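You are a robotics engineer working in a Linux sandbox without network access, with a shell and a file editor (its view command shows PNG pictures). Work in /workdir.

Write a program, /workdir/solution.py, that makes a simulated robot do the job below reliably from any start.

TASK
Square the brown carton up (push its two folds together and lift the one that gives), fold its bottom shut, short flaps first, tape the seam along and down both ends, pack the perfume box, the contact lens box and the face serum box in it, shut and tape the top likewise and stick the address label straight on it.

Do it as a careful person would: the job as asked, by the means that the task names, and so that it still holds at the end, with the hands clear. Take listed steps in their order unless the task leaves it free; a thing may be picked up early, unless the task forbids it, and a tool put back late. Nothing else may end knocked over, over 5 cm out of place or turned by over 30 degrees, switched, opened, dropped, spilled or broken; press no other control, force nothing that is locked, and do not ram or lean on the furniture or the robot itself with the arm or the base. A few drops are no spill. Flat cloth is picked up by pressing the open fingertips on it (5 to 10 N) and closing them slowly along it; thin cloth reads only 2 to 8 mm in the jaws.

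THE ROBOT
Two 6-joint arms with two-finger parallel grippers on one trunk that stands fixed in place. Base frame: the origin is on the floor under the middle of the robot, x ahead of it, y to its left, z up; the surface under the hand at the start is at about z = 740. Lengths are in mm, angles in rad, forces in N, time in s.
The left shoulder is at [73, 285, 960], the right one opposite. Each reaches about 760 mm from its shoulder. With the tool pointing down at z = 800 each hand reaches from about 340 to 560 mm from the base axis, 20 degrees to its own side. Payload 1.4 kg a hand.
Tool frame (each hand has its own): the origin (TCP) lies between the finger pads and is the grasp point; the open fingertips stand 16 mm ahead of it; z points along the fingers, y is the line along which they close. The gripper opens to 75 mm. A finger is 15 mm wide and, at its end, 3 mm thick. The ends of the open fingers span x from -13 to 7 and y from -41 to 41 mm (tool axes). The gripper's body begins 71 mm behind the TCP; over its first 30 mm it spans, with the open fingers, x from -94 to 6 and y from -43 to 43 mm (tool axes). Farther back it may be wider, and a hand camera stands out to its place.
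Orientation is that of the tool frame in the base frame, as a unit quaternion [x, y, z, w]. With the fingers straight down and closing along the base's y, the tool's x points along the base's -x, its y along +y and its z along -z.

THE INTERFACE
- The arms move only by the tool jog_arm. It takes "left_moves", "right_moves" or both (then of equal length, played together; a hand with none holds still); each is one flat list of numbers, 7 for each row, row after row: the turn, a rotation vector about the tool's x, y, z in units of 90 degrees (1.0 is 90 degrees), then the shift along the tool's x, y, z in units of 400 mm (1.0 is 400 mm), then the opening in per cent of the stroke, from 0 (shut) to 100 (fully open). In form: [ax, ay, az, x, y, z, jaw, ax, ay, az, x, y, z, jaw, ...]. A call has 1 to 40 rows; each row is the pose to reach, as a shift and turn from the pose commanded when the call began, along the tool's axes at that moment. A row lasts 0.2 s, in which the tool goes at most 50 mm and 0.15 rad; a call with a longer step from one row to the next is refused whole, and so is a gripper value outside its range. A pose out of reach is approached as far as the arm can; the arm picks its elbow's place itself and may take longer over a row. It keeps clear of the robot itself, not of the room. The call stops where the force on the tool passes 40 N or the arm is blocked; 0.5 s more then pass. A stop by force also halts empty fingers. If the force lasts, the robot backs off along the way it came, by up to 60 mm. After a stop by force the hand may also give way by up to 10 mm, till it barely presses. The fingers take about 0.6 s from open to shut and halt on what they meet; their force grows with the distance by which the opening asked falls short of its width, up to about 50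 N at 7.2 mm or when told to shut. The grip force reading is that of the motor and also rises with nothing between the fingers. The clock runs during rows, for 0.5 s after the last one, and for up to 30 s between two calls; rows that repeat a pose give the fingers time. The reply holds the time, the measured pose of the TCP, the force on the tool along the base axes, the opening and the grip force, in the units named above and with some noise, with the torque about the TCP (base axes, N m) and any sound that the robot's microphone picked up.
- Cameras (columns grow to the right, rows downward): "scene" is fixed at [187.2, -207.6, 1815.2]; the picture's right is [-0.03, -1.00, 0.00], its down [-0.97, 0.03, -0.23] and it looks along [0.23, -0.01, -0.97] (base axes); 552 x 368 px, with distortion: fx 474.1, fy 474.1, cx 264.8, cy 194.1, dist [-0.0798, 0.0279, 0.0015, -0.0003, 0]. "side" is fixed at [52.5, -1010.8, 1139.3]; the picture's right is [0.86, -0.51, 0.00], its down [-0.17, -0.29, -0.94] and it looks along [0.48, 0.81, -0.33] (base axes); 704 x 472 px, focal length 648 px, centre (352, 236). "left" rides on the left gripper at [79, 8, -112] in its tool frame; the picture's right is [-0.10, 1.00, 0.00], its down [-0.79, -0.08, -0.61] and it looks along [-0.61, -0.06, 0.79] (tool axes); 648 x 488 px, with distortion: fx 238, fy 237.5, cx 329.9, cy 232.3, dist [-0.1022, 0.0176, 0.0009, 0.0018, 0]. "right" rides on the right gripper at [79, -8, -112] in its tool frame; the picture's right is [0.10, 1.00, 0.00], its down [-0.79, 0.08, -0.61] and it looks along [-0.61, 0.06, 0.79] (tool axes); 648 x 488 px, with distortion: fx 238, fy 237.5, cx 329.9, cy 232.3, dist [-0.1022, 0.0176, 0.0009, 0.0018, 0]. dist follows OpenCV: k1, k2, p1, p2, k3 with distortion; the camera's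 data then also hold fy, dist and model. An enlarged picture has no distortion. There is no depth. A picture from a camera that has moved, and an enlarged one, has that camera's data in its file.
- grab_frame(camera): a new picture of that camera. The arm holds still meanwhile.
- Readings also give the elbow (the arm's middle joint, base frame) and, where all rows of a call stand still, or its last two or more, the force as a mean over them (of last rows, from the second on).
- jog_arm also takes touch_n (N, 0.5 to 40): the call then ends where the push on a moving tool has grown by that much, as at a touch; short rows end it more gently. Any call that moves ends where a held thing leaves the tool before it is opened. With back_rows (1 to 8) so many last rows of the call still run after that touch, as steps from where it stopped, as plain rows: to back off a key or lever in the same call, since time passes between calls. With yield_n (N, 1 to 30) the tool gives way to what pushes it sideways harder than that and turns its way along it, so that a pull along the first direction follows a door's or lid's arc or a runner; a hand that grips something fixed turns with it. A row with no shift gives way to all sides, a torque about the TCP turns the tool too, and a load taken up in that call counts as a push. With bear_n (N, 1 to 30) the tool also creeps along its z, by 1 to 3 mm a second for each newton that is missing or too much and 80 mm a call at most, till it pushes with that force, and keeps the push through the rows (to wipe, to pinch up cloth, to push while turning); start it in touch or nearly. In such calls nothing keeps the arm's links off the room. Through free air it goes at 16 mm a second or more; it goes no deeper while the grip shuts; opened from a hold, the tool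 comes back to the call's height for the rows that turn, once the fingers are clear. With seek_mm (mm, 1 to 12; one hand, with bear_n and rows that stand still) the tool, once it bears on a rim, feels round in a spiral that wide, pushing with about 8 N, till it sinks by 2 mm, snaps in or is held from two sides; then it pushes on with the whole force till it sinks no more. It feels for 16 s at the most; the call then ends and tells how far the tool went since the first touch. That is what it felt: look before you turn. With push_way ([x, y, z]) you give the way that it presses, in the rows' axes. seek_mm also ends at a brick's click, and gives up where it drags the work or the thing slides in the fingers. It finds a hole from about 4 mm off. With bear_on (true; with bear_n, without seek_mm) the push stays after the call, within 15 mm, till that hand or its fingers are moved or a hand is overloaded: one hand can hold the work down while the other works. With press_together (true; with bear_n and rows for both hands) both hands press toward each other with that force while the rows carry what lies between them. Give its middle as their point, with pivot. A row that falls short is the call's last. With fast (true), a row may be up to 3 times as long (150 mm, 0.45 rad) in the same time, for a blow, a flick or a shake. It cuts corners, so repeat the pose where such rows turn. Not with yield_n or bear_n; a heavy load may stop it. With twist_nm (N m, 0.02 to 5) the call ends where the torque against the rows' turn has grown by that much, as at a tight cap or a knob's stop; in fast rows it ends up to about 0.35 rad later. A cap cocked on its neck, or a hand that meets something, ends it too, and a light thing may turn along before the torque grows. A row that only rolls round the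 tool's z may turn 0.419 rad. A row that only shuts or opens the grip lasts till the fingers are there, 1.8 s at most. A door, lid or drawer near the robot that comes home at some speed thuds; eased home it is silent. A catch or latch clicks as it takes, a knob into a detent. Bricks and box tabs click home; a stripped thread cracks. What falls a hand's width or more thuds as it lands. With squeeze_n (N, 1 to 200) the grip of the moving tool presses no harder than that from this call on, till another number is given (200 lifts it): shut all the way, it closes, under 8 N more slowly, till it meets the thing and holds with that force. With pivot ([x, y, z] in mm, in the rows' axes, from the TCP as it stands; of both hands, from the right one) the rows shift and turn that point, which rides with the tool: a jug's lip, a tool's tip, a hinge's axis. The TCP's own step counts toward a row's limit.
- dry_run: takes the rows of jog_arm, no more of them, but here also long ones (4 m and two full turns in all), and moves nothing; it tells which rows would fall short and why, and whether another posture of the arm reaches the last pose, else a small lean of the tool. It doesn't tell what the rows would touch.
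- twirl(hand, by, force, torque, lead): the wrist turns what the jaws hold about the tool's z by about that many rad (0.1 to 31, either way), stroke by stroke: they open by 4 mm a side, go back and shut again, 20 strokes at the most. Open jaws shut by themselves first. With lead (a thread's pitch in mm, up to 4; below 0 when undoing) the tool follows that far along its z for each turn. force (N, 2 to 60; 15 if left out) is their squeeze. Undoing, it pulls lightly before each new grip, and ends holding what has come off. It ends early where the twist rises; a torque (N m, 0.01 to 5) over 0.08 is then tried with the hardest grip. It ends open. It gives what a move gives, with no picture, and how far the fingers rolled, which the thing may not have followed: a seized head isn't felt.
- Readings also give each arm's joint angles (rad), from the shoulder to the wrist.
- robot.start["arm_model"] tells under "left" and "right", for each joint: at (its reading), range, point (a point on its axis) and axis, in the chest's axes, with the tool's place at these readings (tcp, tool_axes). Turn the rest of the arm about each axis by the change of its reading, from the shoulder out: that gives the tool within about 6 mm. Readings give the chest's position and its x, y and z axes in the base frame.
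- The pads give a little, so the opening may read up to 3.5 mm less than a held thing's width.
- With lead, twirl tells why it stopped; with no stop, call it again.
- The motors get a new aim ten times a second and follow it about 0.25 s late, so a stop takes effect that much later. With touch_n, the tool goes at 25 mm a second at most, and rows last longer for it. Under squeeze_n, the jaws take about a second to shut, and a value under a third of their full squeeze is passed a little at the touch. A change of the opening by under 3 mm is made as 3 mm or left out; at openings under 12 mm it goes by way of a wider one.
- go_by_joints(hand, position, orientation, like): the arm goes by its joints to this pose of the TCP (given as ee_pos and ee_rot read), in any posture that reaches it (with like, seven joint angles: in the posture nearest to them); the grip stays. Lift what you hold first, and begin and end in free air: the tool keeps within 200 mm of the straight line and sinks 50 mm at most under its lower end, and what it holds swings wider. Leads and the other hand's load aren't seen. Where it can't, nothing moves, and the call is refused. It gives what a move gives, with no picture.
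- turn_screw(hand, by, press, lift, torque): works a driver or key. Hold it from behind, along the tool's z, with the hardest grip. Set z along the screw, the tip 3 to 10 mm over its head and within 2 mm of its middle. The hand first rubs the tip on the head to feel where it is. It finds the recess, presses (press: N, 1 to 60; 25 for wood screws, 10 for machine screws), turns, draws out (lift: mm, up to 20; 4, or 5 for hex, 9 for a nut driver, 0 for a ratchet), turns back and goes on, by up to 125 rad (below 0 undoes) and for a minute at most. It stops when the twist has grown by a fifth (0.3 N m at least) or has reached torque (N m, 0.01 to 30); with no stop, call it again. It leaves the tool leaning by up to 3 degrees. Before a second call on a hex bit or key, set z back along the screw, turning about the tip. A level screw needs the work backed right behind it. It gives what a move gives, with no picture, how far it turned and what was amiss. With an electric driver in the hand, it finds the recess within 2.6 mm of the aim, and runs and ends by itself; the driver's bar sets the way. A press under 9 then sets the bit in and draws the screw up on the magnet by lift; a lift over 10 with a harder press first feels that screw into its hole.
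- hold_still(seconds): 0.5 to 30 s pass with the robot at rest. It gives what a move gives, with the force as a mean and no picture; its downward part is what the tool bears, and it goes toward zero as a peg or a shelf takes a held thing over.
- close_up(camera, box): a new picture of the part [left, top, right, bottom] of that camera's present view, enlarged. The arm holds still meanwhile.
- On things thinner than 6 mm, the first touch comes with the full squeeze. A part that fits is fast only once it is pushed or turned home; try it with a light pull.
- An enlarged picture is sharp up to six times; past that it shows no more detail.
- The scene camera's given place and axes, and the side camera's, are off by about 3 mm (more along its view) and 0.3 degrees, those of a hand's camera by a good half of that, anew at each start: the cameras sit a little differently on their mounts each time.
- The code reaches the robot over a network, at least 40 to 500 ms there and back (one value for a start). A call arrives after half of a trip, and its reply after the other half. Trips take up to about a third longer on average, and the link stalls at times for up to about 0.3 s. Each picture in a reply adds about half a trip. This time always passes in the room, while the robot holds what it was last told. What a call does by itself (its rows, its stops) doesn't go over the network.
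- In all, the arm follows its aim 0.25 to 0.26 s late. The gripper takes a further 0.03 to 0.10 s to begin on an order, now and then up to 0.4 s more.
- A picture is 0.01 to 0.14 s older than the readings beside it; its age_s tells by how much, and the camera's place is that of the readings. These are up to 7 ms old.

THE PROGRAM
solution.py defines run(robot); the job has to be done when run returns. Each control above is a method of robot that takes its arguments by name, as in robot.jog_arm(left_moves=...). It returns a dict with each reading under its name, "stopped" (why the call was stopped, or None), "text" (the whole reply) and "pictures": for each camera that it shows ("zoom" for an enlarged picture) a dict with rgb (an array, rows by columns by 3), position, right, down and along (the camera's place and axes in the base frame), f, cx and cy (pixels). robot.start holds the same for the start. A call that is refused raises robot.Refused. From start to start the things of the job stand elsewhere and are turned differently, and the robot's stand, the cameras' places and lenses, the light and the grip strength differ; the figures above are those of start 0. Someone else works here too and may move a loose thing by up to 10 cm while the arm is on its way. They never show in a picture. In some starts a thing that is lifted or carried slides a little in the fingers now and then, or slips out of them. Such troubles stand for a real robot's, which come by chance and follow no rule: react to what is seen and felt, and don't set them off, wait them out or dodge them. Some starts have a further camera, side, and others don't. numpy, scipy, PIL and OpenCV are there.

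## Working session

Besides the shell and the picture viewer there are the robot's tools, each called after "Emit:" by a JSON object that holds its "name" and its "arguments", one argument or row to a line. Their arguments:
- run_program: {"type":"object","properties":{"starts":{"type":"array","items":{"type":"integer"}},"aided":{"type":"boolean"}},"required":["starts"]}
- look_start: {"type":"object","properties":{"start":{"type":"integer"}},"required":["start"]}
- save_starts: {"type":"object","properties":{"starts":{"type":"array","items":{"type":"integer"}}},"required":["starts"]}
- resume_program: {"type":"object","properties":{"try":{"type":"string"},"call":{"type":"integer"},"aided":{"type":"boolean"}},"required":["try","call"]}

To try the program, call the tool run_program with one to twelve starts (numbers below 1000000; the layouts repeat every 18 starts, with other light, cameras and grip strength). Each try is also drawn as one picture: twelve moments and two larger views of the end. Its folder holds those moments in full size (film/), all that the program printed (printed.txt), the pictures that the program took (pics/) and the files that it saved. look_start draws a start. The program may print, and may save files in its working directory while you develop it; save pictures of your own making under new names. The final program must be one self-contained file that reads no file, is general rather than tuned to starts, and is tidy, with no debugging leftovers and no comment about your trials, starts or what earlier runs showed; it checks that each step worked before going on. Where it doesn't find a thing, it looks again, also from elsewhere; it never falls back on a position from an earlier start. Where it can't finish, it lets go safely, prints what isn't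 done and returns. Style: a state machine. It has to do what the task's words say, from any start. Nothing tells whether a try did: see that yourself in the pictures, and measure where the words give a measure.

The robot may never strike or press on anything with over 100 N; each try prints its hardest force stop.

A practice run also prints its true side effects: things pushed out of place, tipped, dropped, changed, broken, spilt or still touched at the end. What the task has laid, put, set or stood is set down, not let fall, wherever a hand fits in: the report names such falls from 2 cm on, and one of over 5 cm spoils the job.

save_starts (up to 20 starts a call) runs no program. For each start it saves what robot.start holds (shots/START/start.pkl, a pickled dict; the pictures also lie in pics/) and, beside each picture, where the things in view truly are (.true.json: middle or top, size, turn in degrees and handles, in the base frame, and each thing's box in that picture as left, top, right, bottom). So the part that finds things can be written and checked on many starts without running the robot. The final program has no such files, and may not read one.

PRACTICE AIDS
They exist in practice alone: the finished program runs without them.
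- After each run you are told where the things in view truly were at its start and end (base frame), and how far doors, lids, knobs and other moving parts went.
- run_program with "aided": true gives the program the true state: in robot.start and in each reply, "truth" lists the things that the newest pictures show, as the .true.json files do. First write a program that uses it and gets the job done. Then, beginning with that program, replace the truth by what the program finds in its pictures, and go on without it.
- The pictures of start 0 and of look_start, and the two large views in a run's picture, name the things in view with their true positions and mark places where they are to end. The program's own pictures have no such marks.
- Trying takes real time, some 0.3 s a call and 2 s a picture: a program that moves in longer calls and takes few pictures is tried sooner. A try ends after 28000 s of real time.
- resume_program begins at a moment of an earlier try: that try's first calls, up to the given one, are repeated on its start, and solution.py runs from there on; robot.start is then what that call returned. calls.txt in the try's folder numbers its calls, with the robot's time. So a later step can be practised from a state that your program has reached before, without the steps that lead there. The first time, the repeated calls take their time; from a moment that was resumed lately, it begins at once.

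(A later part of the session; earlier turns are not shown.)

View /tmp/a.png

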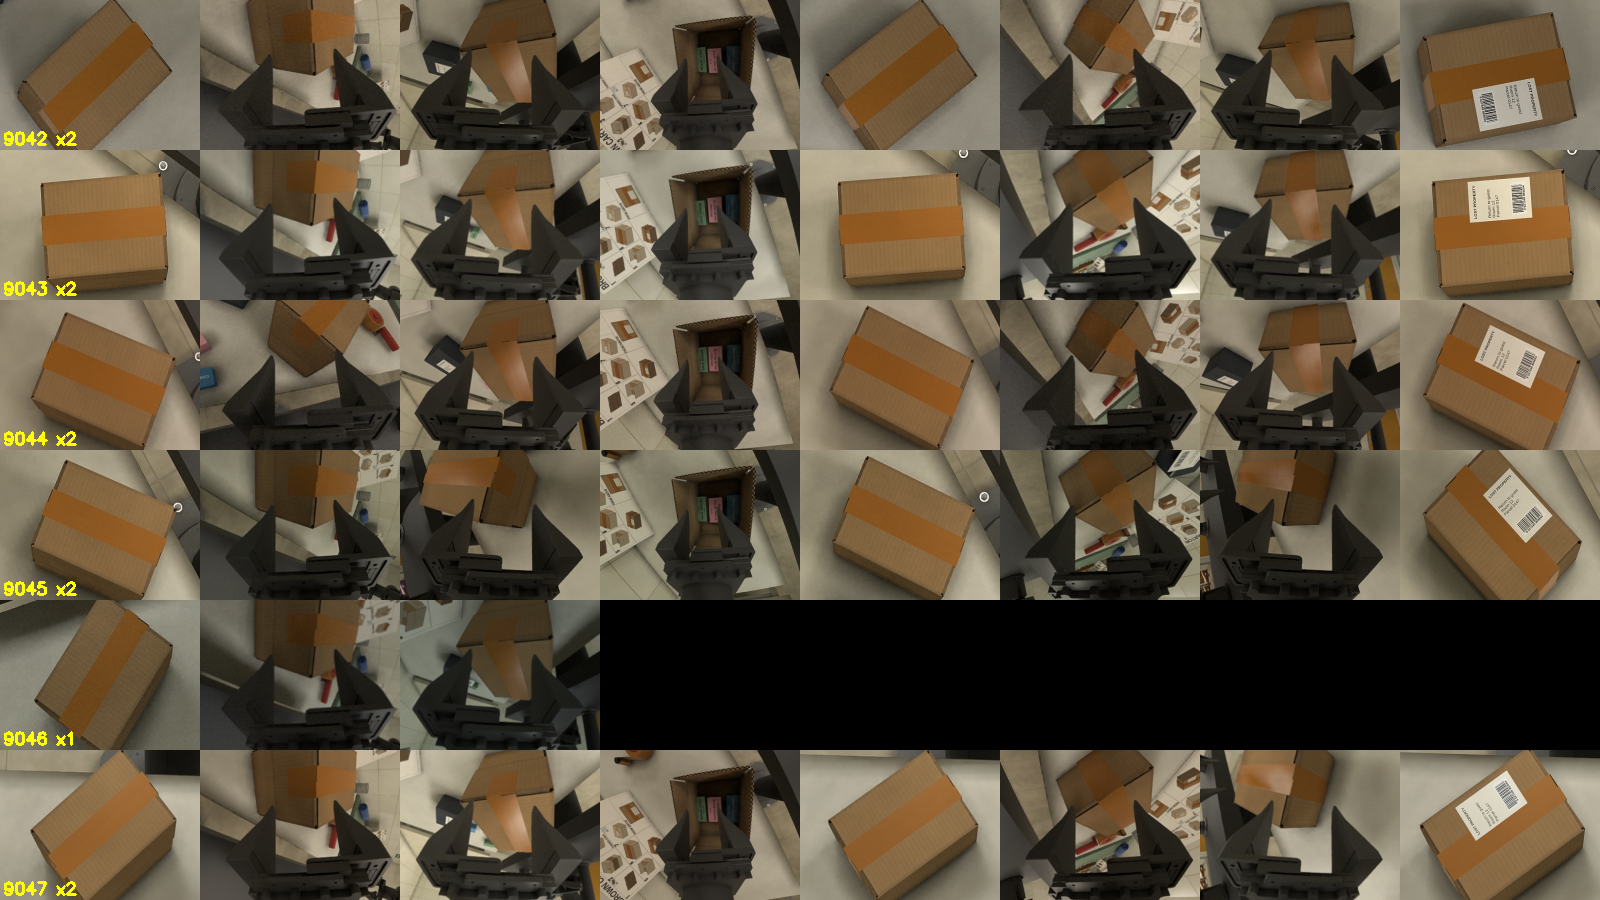

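View /tmp/b.png

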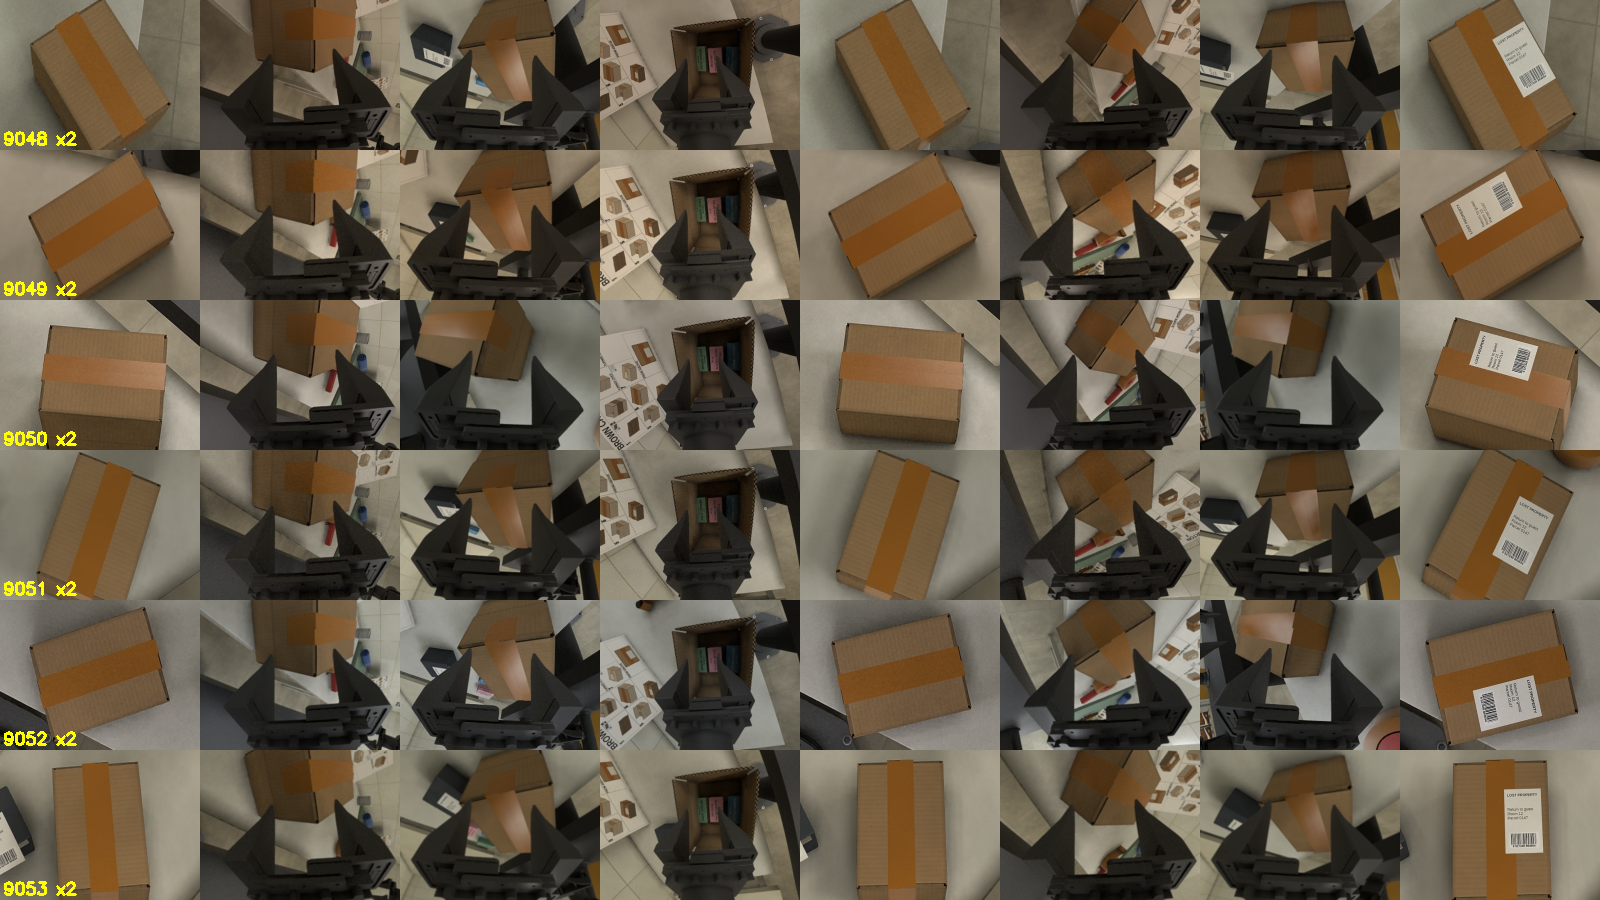

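```bash
cd /workdir; cat dev/turn.py; sed -n '/    def turn_over/,/    def pack/p' dev/job.py
```

```text
# ---------------------------------------------------------------- carrying the carton between the fingertips

TIP_CORNERS = np.array([(x, y, 16) for x in (-8, 5) for y in (-3, 3)], float)
CLAMP = 14.0


def at_wall(hand, point, yaw, half, lean, way):
    """Shut fingertips so far to the hand's side of a point, on the level axis that is turned by yaw."""
    far, left = rot(Z, yaw * DEG + 1e-9).T[:2]
    own = SIDE[hand] * left
    away = own * np.cos(way * DEG) - far * np.sin(way * DEG)
    R = leaning(away, lean, np.cross(Z, away) * SIDE[hand])
    corner = TIP_CORNERS[np.argmax(TIP_CORNERS @ R.T @ (1e-3 * R[:, 0] - own))]
    return placed(R, point + own * half, corner)


def clamping(arms, hand, T, yaw, force):
    return arms.exerting(hand, T, (TIP, -force * SIDE[hand] * rot(Z, yaw * DEG + 1e-9)[:, 1]))


def tumbled(K):
    """The carton with its near side turned up."""
    return K.set_down(turned(K.T, K.left, np.pi / 2, K.middle))


def carry_way(K, N):
    """The carton's states on the way from K to N, and the point in it that the fingertips' axis goes through.

    To lay the carton down, that axis is near one long wall: the carton's own weight tips it while it is lifted,
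    and it comes down on the arc round its lid's lower edge.
    """
    stations = [K.moved(*(K.middle + s * (N.middle - K.middle))[:2], K.yaw + s * (N.yaw - K.yaw)) for s in (0, 0.5, 1)]
    if K.lying == N.lying:
        return [K, *[M.copy(shifted(M.T, 20 * Z)) for M in stations], N], K.T[:3, :3].T @ (28 * Z)
    hub = K.T[:3, :3].T @ (-38 * K.far - 6 * Z)
    edge = N.middle - (WALL_HALF[0] + FLAP) * N.far - HALF[2] * Z
    landing = [N.copy(turned(N.T, N.left, 1e-9 - a * DEG, edge)) for a in (30, 20, 10, 0)]
    first, last = apply(K.T, hub) + 15 * K.far, apply(landing[0].T, hub) + 8 * Z
    first[2] = last[2]
    hanging = [K.copy(placed(rot(M.left, tilt * DEG) @ M.T[:3, :3], first + s * (last - first), hub))
               for M, s, tilt in zip(stations, (0, 0.5, 1), (55, 80, 80))]
    return [K, *hanging, *landing], hub


def carry_posture(arms, K, N, hand, boxes, across):
    """For carrying the carton from K to N by its short walls, or across by its long ones; at(station, gap, force)."""
    way, hub = carry_way(K, N)

    def at(option, n, gap=0, force=0):
        yaw = way[n].yaw - 90 * np.sign(K.yaw) * across
        T = at_wall(hand, apply(way[n].T, hub), yaw, HALF[2 * across] + gap, *option)
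        return clamping(arms, hand, T, yaw, force) if force else T

    def steps(at):
        return ([(at(n, 22), boxes + way[n].panels(), []) for n in (0, -1)]
                + [(at(n), boxes, way[n].panels()) for n in (0, 2, -1)]
                + [(at(n, 0, CLAMP), [], []) for n in (1, 3)])

    return choose(arms, hand, at, choices((42, 48, 36, 55, 62), (15, 0, 30, 45, -15, 60)), steps, 0, 8)


def carry_postures(arms, K, N, boxes):
    """Both hands' postures: on the long walls only where the carton is turned too far for the short ones."""
    def spare(postures):
        return min(posture.spare for posture in postures.values())

    usual = {h: carry_posture(arms, K, N, h, boxes, False) for h in HANDS}
    if spare(usual) >= 0 or abs(K.yaw) < 45 or N.lying:
        return usual
    return max(usual, {h: carry_posture(arms, K, N, h, boxes, True) for h in HANDS}, key=spare)


def carry_spare(arms, K, N, boxes):
    room = min(carton_room(M, boxes) for M in carry_way(K, N)[0][1:])
    return min(room - 3, *(posture.spare - 2 for posture in carry_postures(arms, K, N, boxes).values()))


def carry(arms, K, N, boxes):
    """Lifts the carton between the two hands and sets it down as N."""
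    way, _ = carry_way(K, N)
    at = {h: need(posture, "carry the carton") for h, posture in carry_postures(arms, K, N, boxes).items()}

    def go(stations, force, speed, gap=0):
        arms.follow({h: [at[h](n, gap, force) for n in stations] for h in HANDS}, speed, 0.4)

    for hand in HANDS:
        arms.grip(hand, 0, squeeze_n=200)
        arms.travel(hand, at[hand](0, 22), boxes + K.panels(), keep=12)
    go([0], 0, 40)
    go([0], CLAMP, 30)
    go([1], CLAMP, 30)
    go([2, 3], CLAMP, 70)
    go(range(4, len(way)), CLAMP, 40)
    go([-1], 0, 40)
    go([-1], 0, 50, 22)

# ---------------------------------------------------------------- standing the open carton up by a flap

HOOK_BEND = 22.0


def flap_way(K, N, pitch):
    """The carton's states, as (carton, bend of the pinched flap): tipped on its far edge by a finger, then carried."""
    if K.lying:
        end = -int(np.sign(K.T[:3, 1] @ K.far))
        crease, _, way, out = K.flap(-end, K.facing(-Z))
        edge = apply(K.T, crease + FLAP * way * (abs(way[1]) > 0.5) + BOARD / 2 * out)
        tilt = max(pitch - HOOK_BEND, 1)
        hooked = [(K.copy(turned(K.T, K.left, a * DEG + 1e-9, edge)), a - pitch) for a in (0, tilt / 2, tilt)]
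    else:
        hooked, tilt = [(K, 0)] * 3, 90
    way = []
    for s in (0.02, 0.12, 0.25, 0.4, 0.55, 0.7, 0.85, 1):
        M = K.set_down(blend(hooked[-1][0].T, N.T, s))
        way.append((M.copy(shifted(M.T, 9 * Z)), min(0, tilt + s * (90 - tilt) - pitch)))
    return hooked + way + [(N, 0)]


def flap_room(way, boxes):
    """The carton's room on such a way, less what it may stray from it once it has left its place."""
    late = [M for M, _ in way[6:11]]
    late += [A.copy(blend(A.T, B.T, 0.5)) for A, B in zip(late, late[1:]) if way[0][0].lying]
    early, room = (min(carton_room(M, boxes) for M in states) for states in ([M for M, _ in way[2:6]], late))
    return min(early - 3, min(room - 16, (room - 26) / 3) if way[0][0].lying else room - 6)


def flap_posture(arms, K, N, hand, boxes):
    """A pinch on a long flap that takes the carton from K to N; at(station, back)."""
    end, i = N.upper, N.facing(N.far if K.lying else -N.far)
    ways = {pitch: flap_way(K, N, pitch) for pitch in ((30, 40, 50) if K.lying else (0,))}
    rooms = {pitch: flap_room(way, boxes) for pitch, way in ways.items()}
    pitches = [pitch for pitch in ways if rooms[pitch] >= min(0, max(rooms.values()))]

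    def at(option, n, back=0):
        pitch, lean, aside, flip = option
        M, bend = ways[pitch][n]
        angle = K.flaps[end][i] + (bend * DEG if n > 2 else 0)
        crease, along, way, out = M.flap(end, i, angle)
        rim = crease + way * FLAP
        _, _, way, out = M.flap(end, i, K.flaps[end][i] + bend * DEG)
        own = along * np.sign(M.T[:3, :3] @ along @ K.left) * SIDE[hand]
        z = -way * np.cos(lean * DEG) - own * np.sin(lean * DEG)
        under = (20, 28, 28)[n] if n < 3 and K.lying else 0
        return M.T @ placed(frame(z, flip * own), rim + way * (back - 28) + own * aside + out * under)

    def steps(at):
        stations = [(0, 55)] + [(n, 0) for n in (0, 2, 4, 6, 8, 10, 11)] + [(11, 45)]
        return [(at(n, back), boxes, ways[at.args[0][0]][n][0].without((end, i))) for n, back in stations]

    if rooms[pitches[0]] < -10:
        return Posture(rooms[pitches[0]], None)
    found = choose(arms, hand, at, choices(pitches, (35, 45, 25, 55), (40, 55, 20), (1, -1)), steps, 50, 10)
    return Posture(min(found.spare, rooms[found.at.args[0][0]] + 4), found.at)


def flap_spare(arms, K, N, boxes):
    return max(flap_posture(arms, K, N, h, boxes).spare for h in HANDS) - 2


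def unhook(arms, hand, T, N, boxes):
    """Lifts the hanging carton off what its lower edge has come down on, and lowers it beside that. Returns the shift."""
    def way(option):
        up, aside = option
        return [shifted(T, up * Z), shifted(T, up * Z + aside), shifted(T, aside)]

    def merit(option):
        reach = min(arms.solve(hand, P)[1] for P in way(option))
        return min(reach, 0.02), option[0], carton_room(N.copy(shifted(N.T, option[1])), boxes)

    option = max(product((70, 55, 40, 25), [rot(Z, a * DEG + 1e-9) @ N.far * -40 for a in (0, -40, 40)]), key=merit)
    note("unhook", *option)
    arms.move(hand, *way(option), speed=50)
    return option[1]


def carry_by_flap(arms, K, N, boxes):
    """Takes the open carton by a long flap and stands it down as N."""
    postures = {h: flap_posture(arms, K, N, h, boxes) for h in HANDS}
    hand = max(HANDS, key=lambda h: postures[h].spare)
    at = need(postures[hand], "take the carton by a flap")
    note("by flap", hand, at.args[0], postures[hand].spare)
    arms.grip(hand, 60, squeeze_n=200)
    arms.travel(hand, at(0, 55), boxes + K.panels(), keep=10)
    arms.move(hand, at(0), at(1), at(2), speed=50)
    arms.grip(hand, 0, squeeze_n=30)
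    if not 0.6 < arms.gap(hand) < 6:
        raise Trouble(f"the {hand} hand didn't get hold of the flap")
    arms.move(hand, *[at(n) for n in range(3, 11)], speed=70, spin=0.4)
    note("carried", arms.miss(hand))
    back = np.zeros(3)
    if arms.miss(hand)[2] > 15:
        back = unhook(arms, hand, at(10), N, boxes)
    arms.move(hand, shifted(at(11), back), speed=25)
    note("down", arms.miss(hand), arms.force(hand))
    arms.grip(hand, 40, squeeze_n=200)
    arms.move(hand, shifted(at(11, 45), back), speed=60)
    def turn_over(self):
        """Lays the carton on a long wall, and stands it on its bottom by a lid flap."""
        arms, K, boxes = self.arms, self.K, self.around()
        if K.upper == LID and not K.lying:
            return self.pack
        tries = self.attempt("turn the carton over", 8)
        if K.lying:
            self.stand(PACKING_PLACES, lambda N: packing_spare(arms, N, boxes))
            return self.turn_over

        def spare(M, N):
            return least(lambda: carry_spare(arms, M, N, boxes), lambda: flap_spare(arms, N, tumbled(N), boxes))

        N, room = self.place(tumbled(K), LYING_PLACES + near(K), partial(spare, K))
        if room < -1 and tries < 3:
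            goal, more = self.place(tumbled(K), LYING_PLACES, lambda N: spare(K.moved(*N.middle[:2], N.yaw), N))
            if more > room + 2:
                self.carry_to(K.moved(*goal.middle[:2], goal.yaw), lambda M: spare(M, goal), more)
                return self.turn_over
        carry(arms, K, N, boxes)
        self.K = N
        self.see()
        return self.turn_over

    def pack(self):
```

```bash
cd /workdir; r=runs/121_start9046; cat seq.py; awk '$1>=690 && ($NF=="grab_frame"||$NF=="close_up"){printf "%s ",$1}' $r/calls.txt; echo; head -3 $r/calls.txt; ls $r; sed -n '/    def stand(/,/    def put_aside/p' dev/job.py | head -90; sed -n '/    def place(/,/    def stand(/p' dev/job.py | head -80
```

```text
import sys,glob,cv2,numpy as np
run=sys.argv[1];a,b=int(sys.argv[2]),int(sys.argv[3])
calls=[l.split() for l in open(run+'/calls.txt') if l[0].isdigit()]
fs=[f for f in sorted(glob.glob(run+'/pics/*.png'),key=lambda f:int(f.split('/')[-1].split('_')[0])) if not f.split('/')[-1].startswith('000')]
pc=[c for c in calls if c[-1] in('grab_frame','close_up')]
print(len(fs),len(pc))
ims=[]
for c,f in zip(pc,fs):
    if a<=int(c[0])<=b and (len(sys.argv)<5 or any(k in f for k in sys.argv[4].split(','))):
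        i=cv2.resize(cv2.imread(f),(320,240));cv2.putText(i,f'{c[0]} t{float(c[1]):.0f}',(4,20),0,.6,(0,255,255),2);ims.append(i)
ims=ims[:30];ims+=[ims[0]*0]*(-len(ims)%5)
cv2.imwrite('/tmp/a.png',np.vstack([np.hstack(ims[i:i+5]) for i in range(0,len(ims),5)]))
690 692 694 701 703 705 707 709 711 713 715 717 719 721 723 725 727 731 733 739 742 745 748 751 761 764 770 771 772 773 774 775 776 777 778 779 782 788 789 790 791 792 793 794 795 796 797 799 800 801 802 803 804 805 806 807 809 810 811 812 813 814 815 816 817 819 820 821 822 823 824 825 826 827 829 830 831 832 833 834 835 836 837 839 840 841 842 843 844 845 846 847 
1 3.1 s jog_arm
2 7.1 s jog_arm
3 7.2 s grab_frame
calls.txt
film
film.png
pics
printed.txt
solution.py
    def stand(self, places, spare):
        """Stands the lying carton up: at one of the places if a hand can take it there, else about where it lies."""
        arms, K, boxes = self.arms, self.K, self.around()
        reach = partial(flap_spare, arms, K, boxes=boxes)
        N, _ = self.place(tumbled(K), places, reach, spare)
        if reach(N) < -2:
            N, _ = self.place(tumbled(K), near(K), reach)
        carry_by_flap(arms, K, N, boxes)
        self.K = N
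        self.see(10 * (not self.taped), 10)

    def right_gun(self):
        """Lays a gun that has fallen and stands on edge back on its plate, at a place where it can be taken again."""
        arms = self.arms
        while rest_of(self.G):
            self.attempt("lay the tape gun on its side")
            if rest_of(self.G) == PLATE_UP:
                raise Trouble("the tape gun lies plate up")
            G, boxes = self.G, self.everything("gun")

            def spare(way):
                laid = resting(way[-1], 0)
                return least(lambda: apply(laid, GUN_BALLS[:, :3])[:, 0].min() - self.front - 50,
                             lambda: min(clearance(carried(inv(M), GUN_BALLS), beside_gun(G, boxes)) for M in (*way[1:], laid)),
                             lambda: tipping_posture(arms, way, boxes).spare, lambda: shove_posture(arms, laid, laid, boxes).spare)

            places = [slid(G, (x - G[0, 3], y - G[1, 3], turn * DEG + 1e-9)) for x, y, turn in RIGHTING_PLACES]
            way, room = best((tipping_way(G, place, share) for place in places for share in (0.65, 0.45)), spare)
            note("right", rest_of(G), apply(G, HANDLE[0]), apply(way[-1], HANDLE[0]), way[-1][2, :3], room)
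            if room < TIGHT:
                raise Trouble("no room to lay the tape gun on its side")
            tip_gun(arms, way, boxes)
            self.see_gun()

    def ready_gun(self):
        """Turns the gun so that it can be taken for taping, and moves it out of the carton's way."""
        self.right_gun()
        for _ in range(4):
            away = np.inf if self.gun_taken is None else offset(self.G, self.gun_taken)
            if gun_spare(self.arms, self.G, self.everything("gun")) >= (-4 if away < 25 else 0) and self.G[1, 3] < GUN_LEFT + 15:
                return
            if away < 40:
                self.gun_taken = None
            self.shove(self.better_for_gun() if self.gun_taken is None else self.gun_taken)
        raise Trouble("the tape gun didn't come to lie well")

    def better_for_gun(self):
        arms, G, boxes = self.arms, self.G, self.everything("gun")
        moves = choices((0, -25, -50, 25, -80), (0, -25, -50, 30, 60, 100), (0, 10, 18, 26, 34, 42, 50, -15, -35))
        goals = [slid(G, (dx, min(0, GUN_LEFT - G[1, 3]) + dy, turn * DEG + 1e-9)) for dx, dy, turn in moves]
        goal, _ = best((M for M in goals if M[0, 3] > self.front + 80 and M[1, 3] < GUN_LEFT + 5), lambda M: least(
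            lambda: gun_spare(arms, M, boxes) - 4,
            lambda: min(clearance(carried(inv(blend(G, M, s)), GUN_BALLS), boxes) for s in (0.5, 1)) - 6,
            lambda: shove_posture(arms, G, M, boxes).spare - 2))
        if goal is None:
            raise Trouble("no room for the tape gun")
        note("gun goal", difference(G, goal)[2] / DEG, goal[:2, 3] - G[:2, 3])
        return goal

    def shove(self, goal):
        """Moves the gun to the goal, or as far toward it as one grip allows."""
        arms, G, boxes = self.arms, self.G, self.everything("gun")
        self.G, _ = best([blend(G, goal, s) for s in (1, 0.75, 0.5, 0.3)], lambda M: shove_posture(arms, G, M, boxes).spare, 0.5)
        lay = shove_gun(arms, self.eyes, G, self.G, boxes)
        self.gun_home = lay if self.gun_home is None else self.gun_home
        self.see_gun()

    def put_aside(self, name):
    def place(self, K, places, *spares, enough=2.0):
        """The carton at the place that has most room by all these measures, and that room."""
        candidates = sorted(filter(self.stands, (K.moved(*place) for place in places)), key=lambda N: not N.lying and self.overhang(N) > 25)
        N, room = best(candidates, lambda N: least(*[partial(spare, N) for spare in spares]), enough)
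        note("place", N and describe(N), room)
        if N is None:
            raise Trouble("no room for the carton")
        return N, room

    def carrier(self):
        """How the standing carton is moved, and the room for that: by a flap while it is empty and one is upright."""
        by_flap = not self.inside and self.K.flaps[self.K.upper][self.K.facing(-self.K.far)] < 20 * DEG
        return (carry_by_flap, flap_spare) if by_flap else (carry, carry_spare)

    def bring(self, places, spare):
        """Moves the standing carton to one of the places, unless it has room enough where it is."""
        if spare(self.K) < (-4 if self.brought is places else 0):
            goal, room = self.place(self.K, places, spare, lambda N: self.carrier()[1](self.arms, N, N, self.around()))
            self.carry_to(goal, spare, room)
            self.brought = places

    def stage(self, goal, way_spare):
        """The goal if the carton can be taken there in one go, else a place on the way."""
        arms, K, boxes = self.arms, self.K, self.around()
        (x, y, _), (dx, dy, _), turn = goal.middle, K.middle - goal.middle, K.yaw - goal.yaw
        stages = choices(x + vec(0, -20, dx / 2, -40, dx), y + vec(0, dy / 2, dy), goal.yaw + turn * vec(0, 0.5, 0.75, 1))
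        stages = [goal] + [N for N in (K.moved(*stage) for stage in stages[1:]) if offset(N.T, K.T) > 25 and self.stands(N)]
        return best(stages, lambda N: least(lambda: way_spare(arms, K, N, boxes),
                                            lambda: max(way_spare(arms, N, goal, boxes), -3) + 1), 0)[0]

    def carry_to(self, goal, spare, room):
        """Takes the standing carton toward the goal, in several goes if need be, till it has about the room that it would have there."""
        for goes in range(6):
            if spare(self.K) >= min(room - 2, 0) - 1.5 * max(goes - 1, 0) or offset(self.K.T, goal.T) < 8:
                return
            move, way_spare = self.carrier()
            N = self.stage(goal, way_spare)
            move(self.arms, self.K, N, self.around())
            self.K = N
            self.see(10 * (not self.taped), 8)
        raise Trouble("the carton didn't get to its place")

    def stand(self, places, spare):
```

View /workdir/runs/121_start9046/film.png

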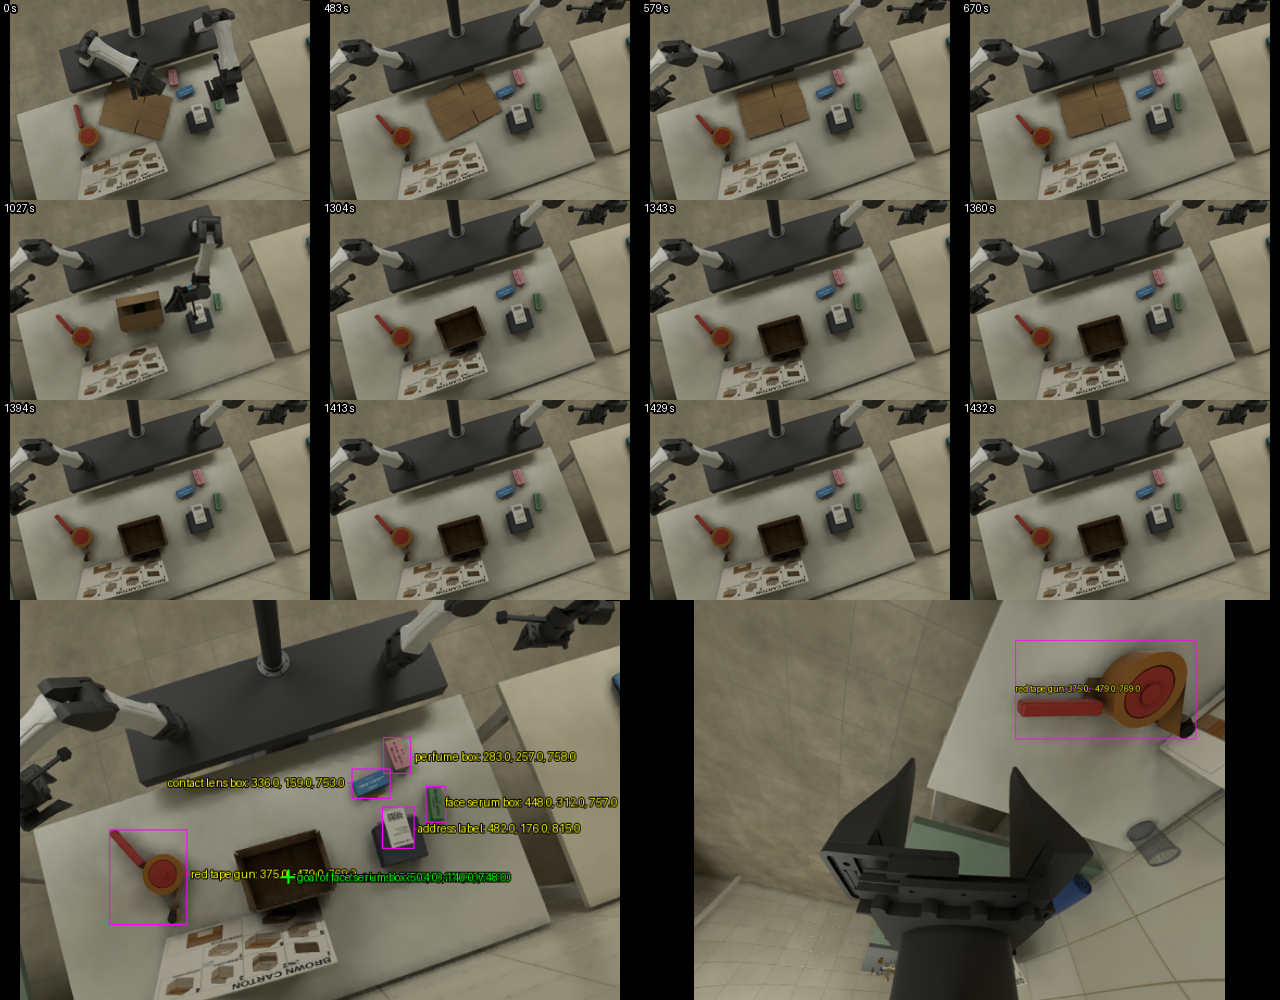

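```bash
cd /workdir; sed -n '/    def look_anew/,/    def undone/p' dev/job.py; sed -n '/    def see(/,/    def see_g/p' dev/job.py | head -70; cat dev/sight.py; python3 seq.py runs/121_start9046 761 800 zoom
```

```text
    def look_anew(self, state):
        if self.front is None:
            return self.find_flat
        if state == self.square:
            self.see_raised()
        if state in (self.clear_table, self.lay_ready) or self.K.skew < GAPING * DEG:
            state = self.clear_table
            self.see_flat()
        else:
            self.see(8 * (not self.taped), 25)
        if state == self.pack:
            with suppress(Trouble):
                self.look_inside()
        with suppress(Trouble):
            self.see_gun()
        for name in list(self.goods):
            self.see_good(name)
        return state

    def undone(self):
    def see(self, skew=0, flaps=0):
        """Finds the opened carton again; its skew and its upper flaps may be off by about so many degrees."""
        def fit(M):
            return fit_carton(sight, M, (15, 15, 6, skew, *(flaps * (M.flaps[M.upper] < 80 * DEG) * (not M.lying))))

        self.park()
        K = self.K
        for wide in (False, False, True, False, True):
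            sight = self.eyes.sight(K.middle + 30 * Z)
            before, (K, _) = K, max(map(fit, rough_cartons(sight, self.K) if wide else [K]), key=lambda found: found[1])
            N = unfolded(sight, K)
            K = K if N is K else fit(N)[0]
            note("seen", describe(K), sight.agreement(K))
            if sight.agreement(K) > 0.7 and apart(K.T, before.T)[0] < 40:
                self.K = K
                return sight
        raise Trouble("I can't make out how the carton stands")

    def see_raised(self):
        """Finds the carton after a try at squaring it, however far its walls have stayed up."""
        C = flat_frame(self.K)
        self.K = opened(C, 85)
        self.park()
        sight = self.eyes.sight(self.K.middle + 30 * Z)
        self.K, _ = max((fit_carton(sight, opened(C, skew), (30, 30, 6, 20, 0, 0, 0, 0)) for skew in (12, 45, 85)), key=lambda fit: fit[1])
        self.see(skew=20)

    def guard(self):
        moved = displaced(self.eyes.sight(self.K.middle + 30 * Z), self.K)
        if moved:
            self.K = moved
            raise Trouble("the carton has been moved")

    # -------- choosing and reaching places

    def overhang(self, K):
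        return self.front - min(T[0, 3] - np.abs(T[0, :3]) @ half for T, half in K.panels())

    def stands(self, K):
        """Whether the carton is on the table, but for its flaps or a corner, and clear of the other things."""
        allowed = 60 if K.lying else 50 if abs(K.yaw) > 30 else 25 if K.upper == LID else -8
        return self.overhang(K) < allowed and carton_room(K, self.around()) > 10

    def place(self, K, places, *spares, enough=2.0):
        """The carton at the place that has most room by all these measures, and that room."""
        candidates = sorted(filter(self.stands, (K.moved(*place) for place in places)), key=lambda N: not N.lying and self.overhang(N) > 25)
        N, room = best(candidates, lambda N: least(*[partial(spare, N) for spare in spares]), enough)
        note("place", N and describe(N), room)
        if N is None:
            raise Trouble("no room for the carton")
        return N, room

    def carrier(self):
        """How the standing carton is moved, and the room for that: by a flap while it is empty and one is upright."""
        by_flap = not self.inside and self.K.flaps[self.K.upper][self.K.facing(-self.K.far)] < 20 * DEG
        return (carry_by_flap, flap_spare) if by_flap else (carry, carry_spare)

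    def bring(self, places, spare):
        """Moves the standing carton to one of the places, unless it has room enough where it is."""
        if spare(self.K) < (-4 if self.brought is places else 0):
            goal, room = self.place(self.K, places, spare, lambda N: self.carrier()[1](self.arms, N, N, self.around()))
            self.carry_to(goal, spare, room)
            self.brought = places

    def stage(self, goal, way_spare):
        """The goal if the carton can be taken there in one go, else a place on the way."""
        arms, K, boxes = self.arms, self.K, self.around()
        (x, y, _), (dx, dy, _), turn = goal.middle, K.middle - goal.middle, K.yaw - goal.yaw
        stages = choices(x + vec(0, -20, dx / 2, -40, dx), y + vec(0, dy / 2, dy), goal.yaw + turn * vec(0, 0.5, 0.75, 1))
        stages = [goal] + [N for N in (K.moved(*stage) for stage in stages[1:]) if offset(N.T, K.T) > 25 and self.stands(N)]

# ---------------------------------------------------------------- finding the opened carton's shape in a picture

CORNERS = np.array(list(product((-1, 1), repeat=3)), float)
RIM, RIM_WAY = edge_points([(-1, -1, 0), (1, -1, 0), (1, 1, 0), (-1, 1, 0), (-1, -1, 0)], 2 / 14.5)


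def covered(view, balls):
    """The pixels that balls cover."""
    mask = np.zeros(view.size[::-1], np.uint8)
    depths = (balls[:, :3] - view.T[:3, 3]) @ view.T[:3, 2]
    for px, radius, depth in zip(view.project(balls[:, :3]), balls[:, 3], depths):
        cv2.circle(mask, tuple(int(v) for v in px), int((radius + 8) * view.f[0] / max(depth, 50)), 1, -1)
    return mask > 0


def brownness(view):
    """From -1 to 1: how like the board each pixel is."""
    off = np.linalg.norm(view.chroma - np.float32(BROWN_BOARD), axis=2) / np.linalg.norm(BROWN_BOARD)
    return np.where(view.grey < 0.1, 0, np.clip((0.62 - off) * 6, -1, 1))


class Sight:
    """Tells how well a carton's shape explains an enlarged picture, in which some pixels are hidden and some brown anyway."""

    def __init__(self, view, hidden, backdrop):
        self.view = view
        self.px_mm = view.f[0] / (view.T[2, 3] - TABLE - 100)
        self.brown = np.where(hidden | backdrop, 0, brownness(view)).astype(np.float32)
        for colour in (PINK, BLUE, GREEN):
            self.brown[cv2.dilate(view.mask(colour).astype(np.uint8), np.ones((5, 5))) > 0] = 0
        lit = np.percentile(view.grey[self.brown > 0], 75) if self.brown.max() > 0 else 1.0
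        self.deep = np.where(hidden, 0, np.maximum(np.clip((0.6 - view.grey / lit) * 10, -0.3, 1), -self.brown)).astype(np.float32)
        logs = np.log(view.level + 0.08)
        dx, dy = (cv2.Sobel(logs, -1, *order) / 8 for order in ((1, 0), (0, 1)))
        self.slopes = cv2.GaussianBlur(np.dstack([(a * b).mean(2) for a, b in ((dx, dx), (dx, dy), (dy, dy))]), (0, 0), self.px_mm)
        self.open = (~hidden).astype(np.float32)

    def fill(self, shapes):
        """The pixels that the hulls of some sets of points cover."""
        mask = np.zeros(self.brown.shape, np.uint8)
        for px in self.view.project(shapes):
            cv2.fillConvexPoly(mask, cv2.convexHull((px * 16).astype(np.int32)), 1, shift=4)
        return mask

    def outline(self, K, T, half):
        """The pixels that the carton covers, and those where its inside shows down to the lower creases."""
        corners = np.einsum("pij,pcj->pci", T[:, :3, :3], CORNERS * half[:, None]) + T[:, None, :3, 3]
        upper, lower = (corners[4:8], corners[8:]) if K.upper == BOTTOM else (corners[8:], corners[4:8])
        front, walls = self.fill(np.vstack([corners[:4], upper])), corners[:4].reshape(-1, 3)
        whole = front | self.fill(lower) | self.fill(walls[None])
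        return whole, self.fill(walls[walls[:, 2] < K.middle[2]][None]) & (1 - front) * (not K.lying)

    def rims(self, T, half):
        """For points round each panel: how clear an edge the picture has there, and whether they are in view."""
        points = np.einsum("pij,pcj->pci", T[:, :3, :3], RIM * half[:, None]) + T[:, None, :3, 3]
        px = self.view.project(points)
        tangent = self.view.project(points + np.einsum("pij,cj->pci", T[:, :3, :3], RIM_WAY)) - px
        length = np.linalg.norm(tangent, axis=2) + 1e-6
        u, v = tangent[..., 1] / length, -tangent[..., 0] / length
        xx, xy, yy = np.moveaxis(self.view.at(self.slopes, px), 2, 0)
        across = np.sqrt(np.maximum(xx * u * u + 2 * xy * u * v + yy * v * v, 0)) * self.px_mm
        eye = np.einsum("pji,pj->pi", T[:, :3, :3], self.view.T[:3, 3] - T[:, :3, 3])
        local = np.einsum("qji,pcqj->pcqi", T[:, :3, :3], points[:, :, None] - T[:, :3, 3])
        share = local[..., 2] / (local[..., 2] - eye[:, 2] + 1e-9)
        hit = local[..., :2] + share[..., None] * (eye[:, :2] - local[..., :2])
        behind = (share > 1e-3) & (share < 1) & (np.abs(hit) < half[:, :2] + 1).all(3)
        weight = ~behind.any(2) * self.view.at(self.open, px) * length / self.px_mm * (np.abs(RIM_WAY) @ half.T).T / 7
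        return across / (across + 0.05), weight

    def score(self, K):
        T, half = (np.array(a) for a in zip(*K.panels()))
        whole, inside = self.outline(K, T, half)
        area = (cv2.sumElems(self.brown * whole)[0] + 0.3 * cv2.sumElems(self.deep * inside)[0]) / self.px_mm ** 2
        clear, weight = self.rims(T[4:], half[4:])
        return area + 8 * ((clear - 0.4) * weight).sum()

    def agreement(self, K):
        """The share of the brown near the carton that its outline covers, less the share of that outline that isn't brown."""
        mask, _ = self.outline(K, *(np.array(a) for a in zip(*K.panels())))
        size = int(24 * self.px_mm) | 1
        ring = cv2.dilate(mask, np.ones((size, size), np.uint8)) > mask
        rim = mask > cv2.erode(mask, np.ones((size, size), np.uint8))
        return (self.brown[rim].sum() - self.brown[ring].sum()) / (np.abs(self.brown[rim | ring]).sum() + 1)


def varied(K, x):
    """The carton shifted by x[0:2], turned by x[2], skewed by x[3], and with its upper flaps bent by x[4:8] (mm, degrees)."""
    N = K.copy(slid(K.T, vec(x[0], x[1], x[2] * DEG + 1e-9)))
    N.skew = K.skew + x[3] * DEG
    N.flaps[K.upper] += np.asarray(x[4:]) * DEG
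    return N.set_down() if K.lying else N


def fit_carton(sight, K, spread):
    """The shape that explains the picture best, within about spread (as in varied) of K."""
    spread = np.array(spread, float)
    free = np.flatnonzero(spread)

    def value(x):
        return sight.score(varied(K, x)) - 60 * ((x[free] / spread[free]) ** 2).sum()

    def climb(x, steps, sizes):
        top = value(x)
        for size, count in sizes:
            for _ in range(8):
                before = top
                for step in steps:
                    wide = 1 if step[:3].any() else count
                    for trial in [x + n * size * step for n in range(-wide, wide + 1) if n]:
                        trial_value = value(trial)
                        if trial_value > top:
                            top, x = trial_value, trial
                if top - before < 5:
                    break
        return top, x

    single = list(np.eye(8)[free] * vec(1, 1, 0.6, 1, 1, 1, 1, 1))
    upright = (spread[4:] > 0) & (K.flaps[K.upper] < 60 * DEG)
    rims_kept = [np.r_[way[:2], 0, 0, upright * [K.T[:3, :3] @ K.wall(i)[2] @ way / (FLAP * DEG) for i in range(4)]]
                 for way in (X, Y)]
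    _, rough = climb(np.zeros(8), single[:3], ((16, 1), (6, 1), (3, 1)))
    starts = [rough + np.r_[8 * way[:2], np.zeros(6)] for way in (0 * X, K.far, -K.far, K.left, -K.left)]
    _, x = max((climb(x, (single + rims_kept)[::-1], ((3, 8), (2, 1))) for x in starts), key=lambda found: found[0])
    top, x = climb(x, single + rims_kept, ((2, 4), (1, 1), (0.5, 1)))
    return varied(K, x), top


def unfolded(sight, K):
    """The carton with those of its last folded flaps up again that the picture clearly shows so."""
    flaps = K.flaps[K.upper] / DEG
    shorts = flaps[::2].max() < HALF_SHUT
    for i in (1, 3) if shorts else (0, 2):
        if HALF_SHUT < flaps[i] < 89 and not K.lying:
            bends = np.arange(-8, 50 if shorts else 24, 4) - flaps[i]
            N = max((varied(K, np.r_[np.zeros(4), bend * np.eye(4)[i]]) for bend in bends), key=sight.score)
            K = N if sight.score(N) > sight.score(K) + 700 else K
    return K


def rough_cartons(sight, K):
    """For the carton as it stood, and toppled either way: the place and yaw on the table that explain the picture best."""
    count, _, sizes, middles = cv2.connectedComponentsWithStats((sight.brown > 0.5).astype(np.uint8))
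    if count < 2:
        return [K]
    found = []
    for turn in (0, 1, -1):
        M = K.set_down(turned(K.T, K.left, turn * np.pi / 2 + 1e-9, K.middle))
        x, y, _ = sight.view.on_level(middles[1 + np.argmax(sizes[1:, cv2.CC_STAT_AREA])], M.middle[2] + 20)[0]
        found.append(max((M.moved(x, y, yaw) for yaw in range(-84, 85, 12)), key=sight.score))
    return found


def displaced(sight, K):
    """The carton where it stands now, if the picture is clearly better explained by its standing somewhat elsewhere."""
    steps = [(far * np.cos(a), far * np.sin(a), 0) for far in (24, 60) for a in np.arange(8) * np.pi / 4] + [(0, 0, 14), (0, 0, -14)]
    N = max((varied(K, np.r_[step, np.zeros(5)]) for step in steps), key=sight.score)
    return fit_carton(sight, N, (30, 30, 12, 0, 0, 0, 0, 0))[0] if sight.score(N) > sight.score(K) + 800 else None
289 289
```

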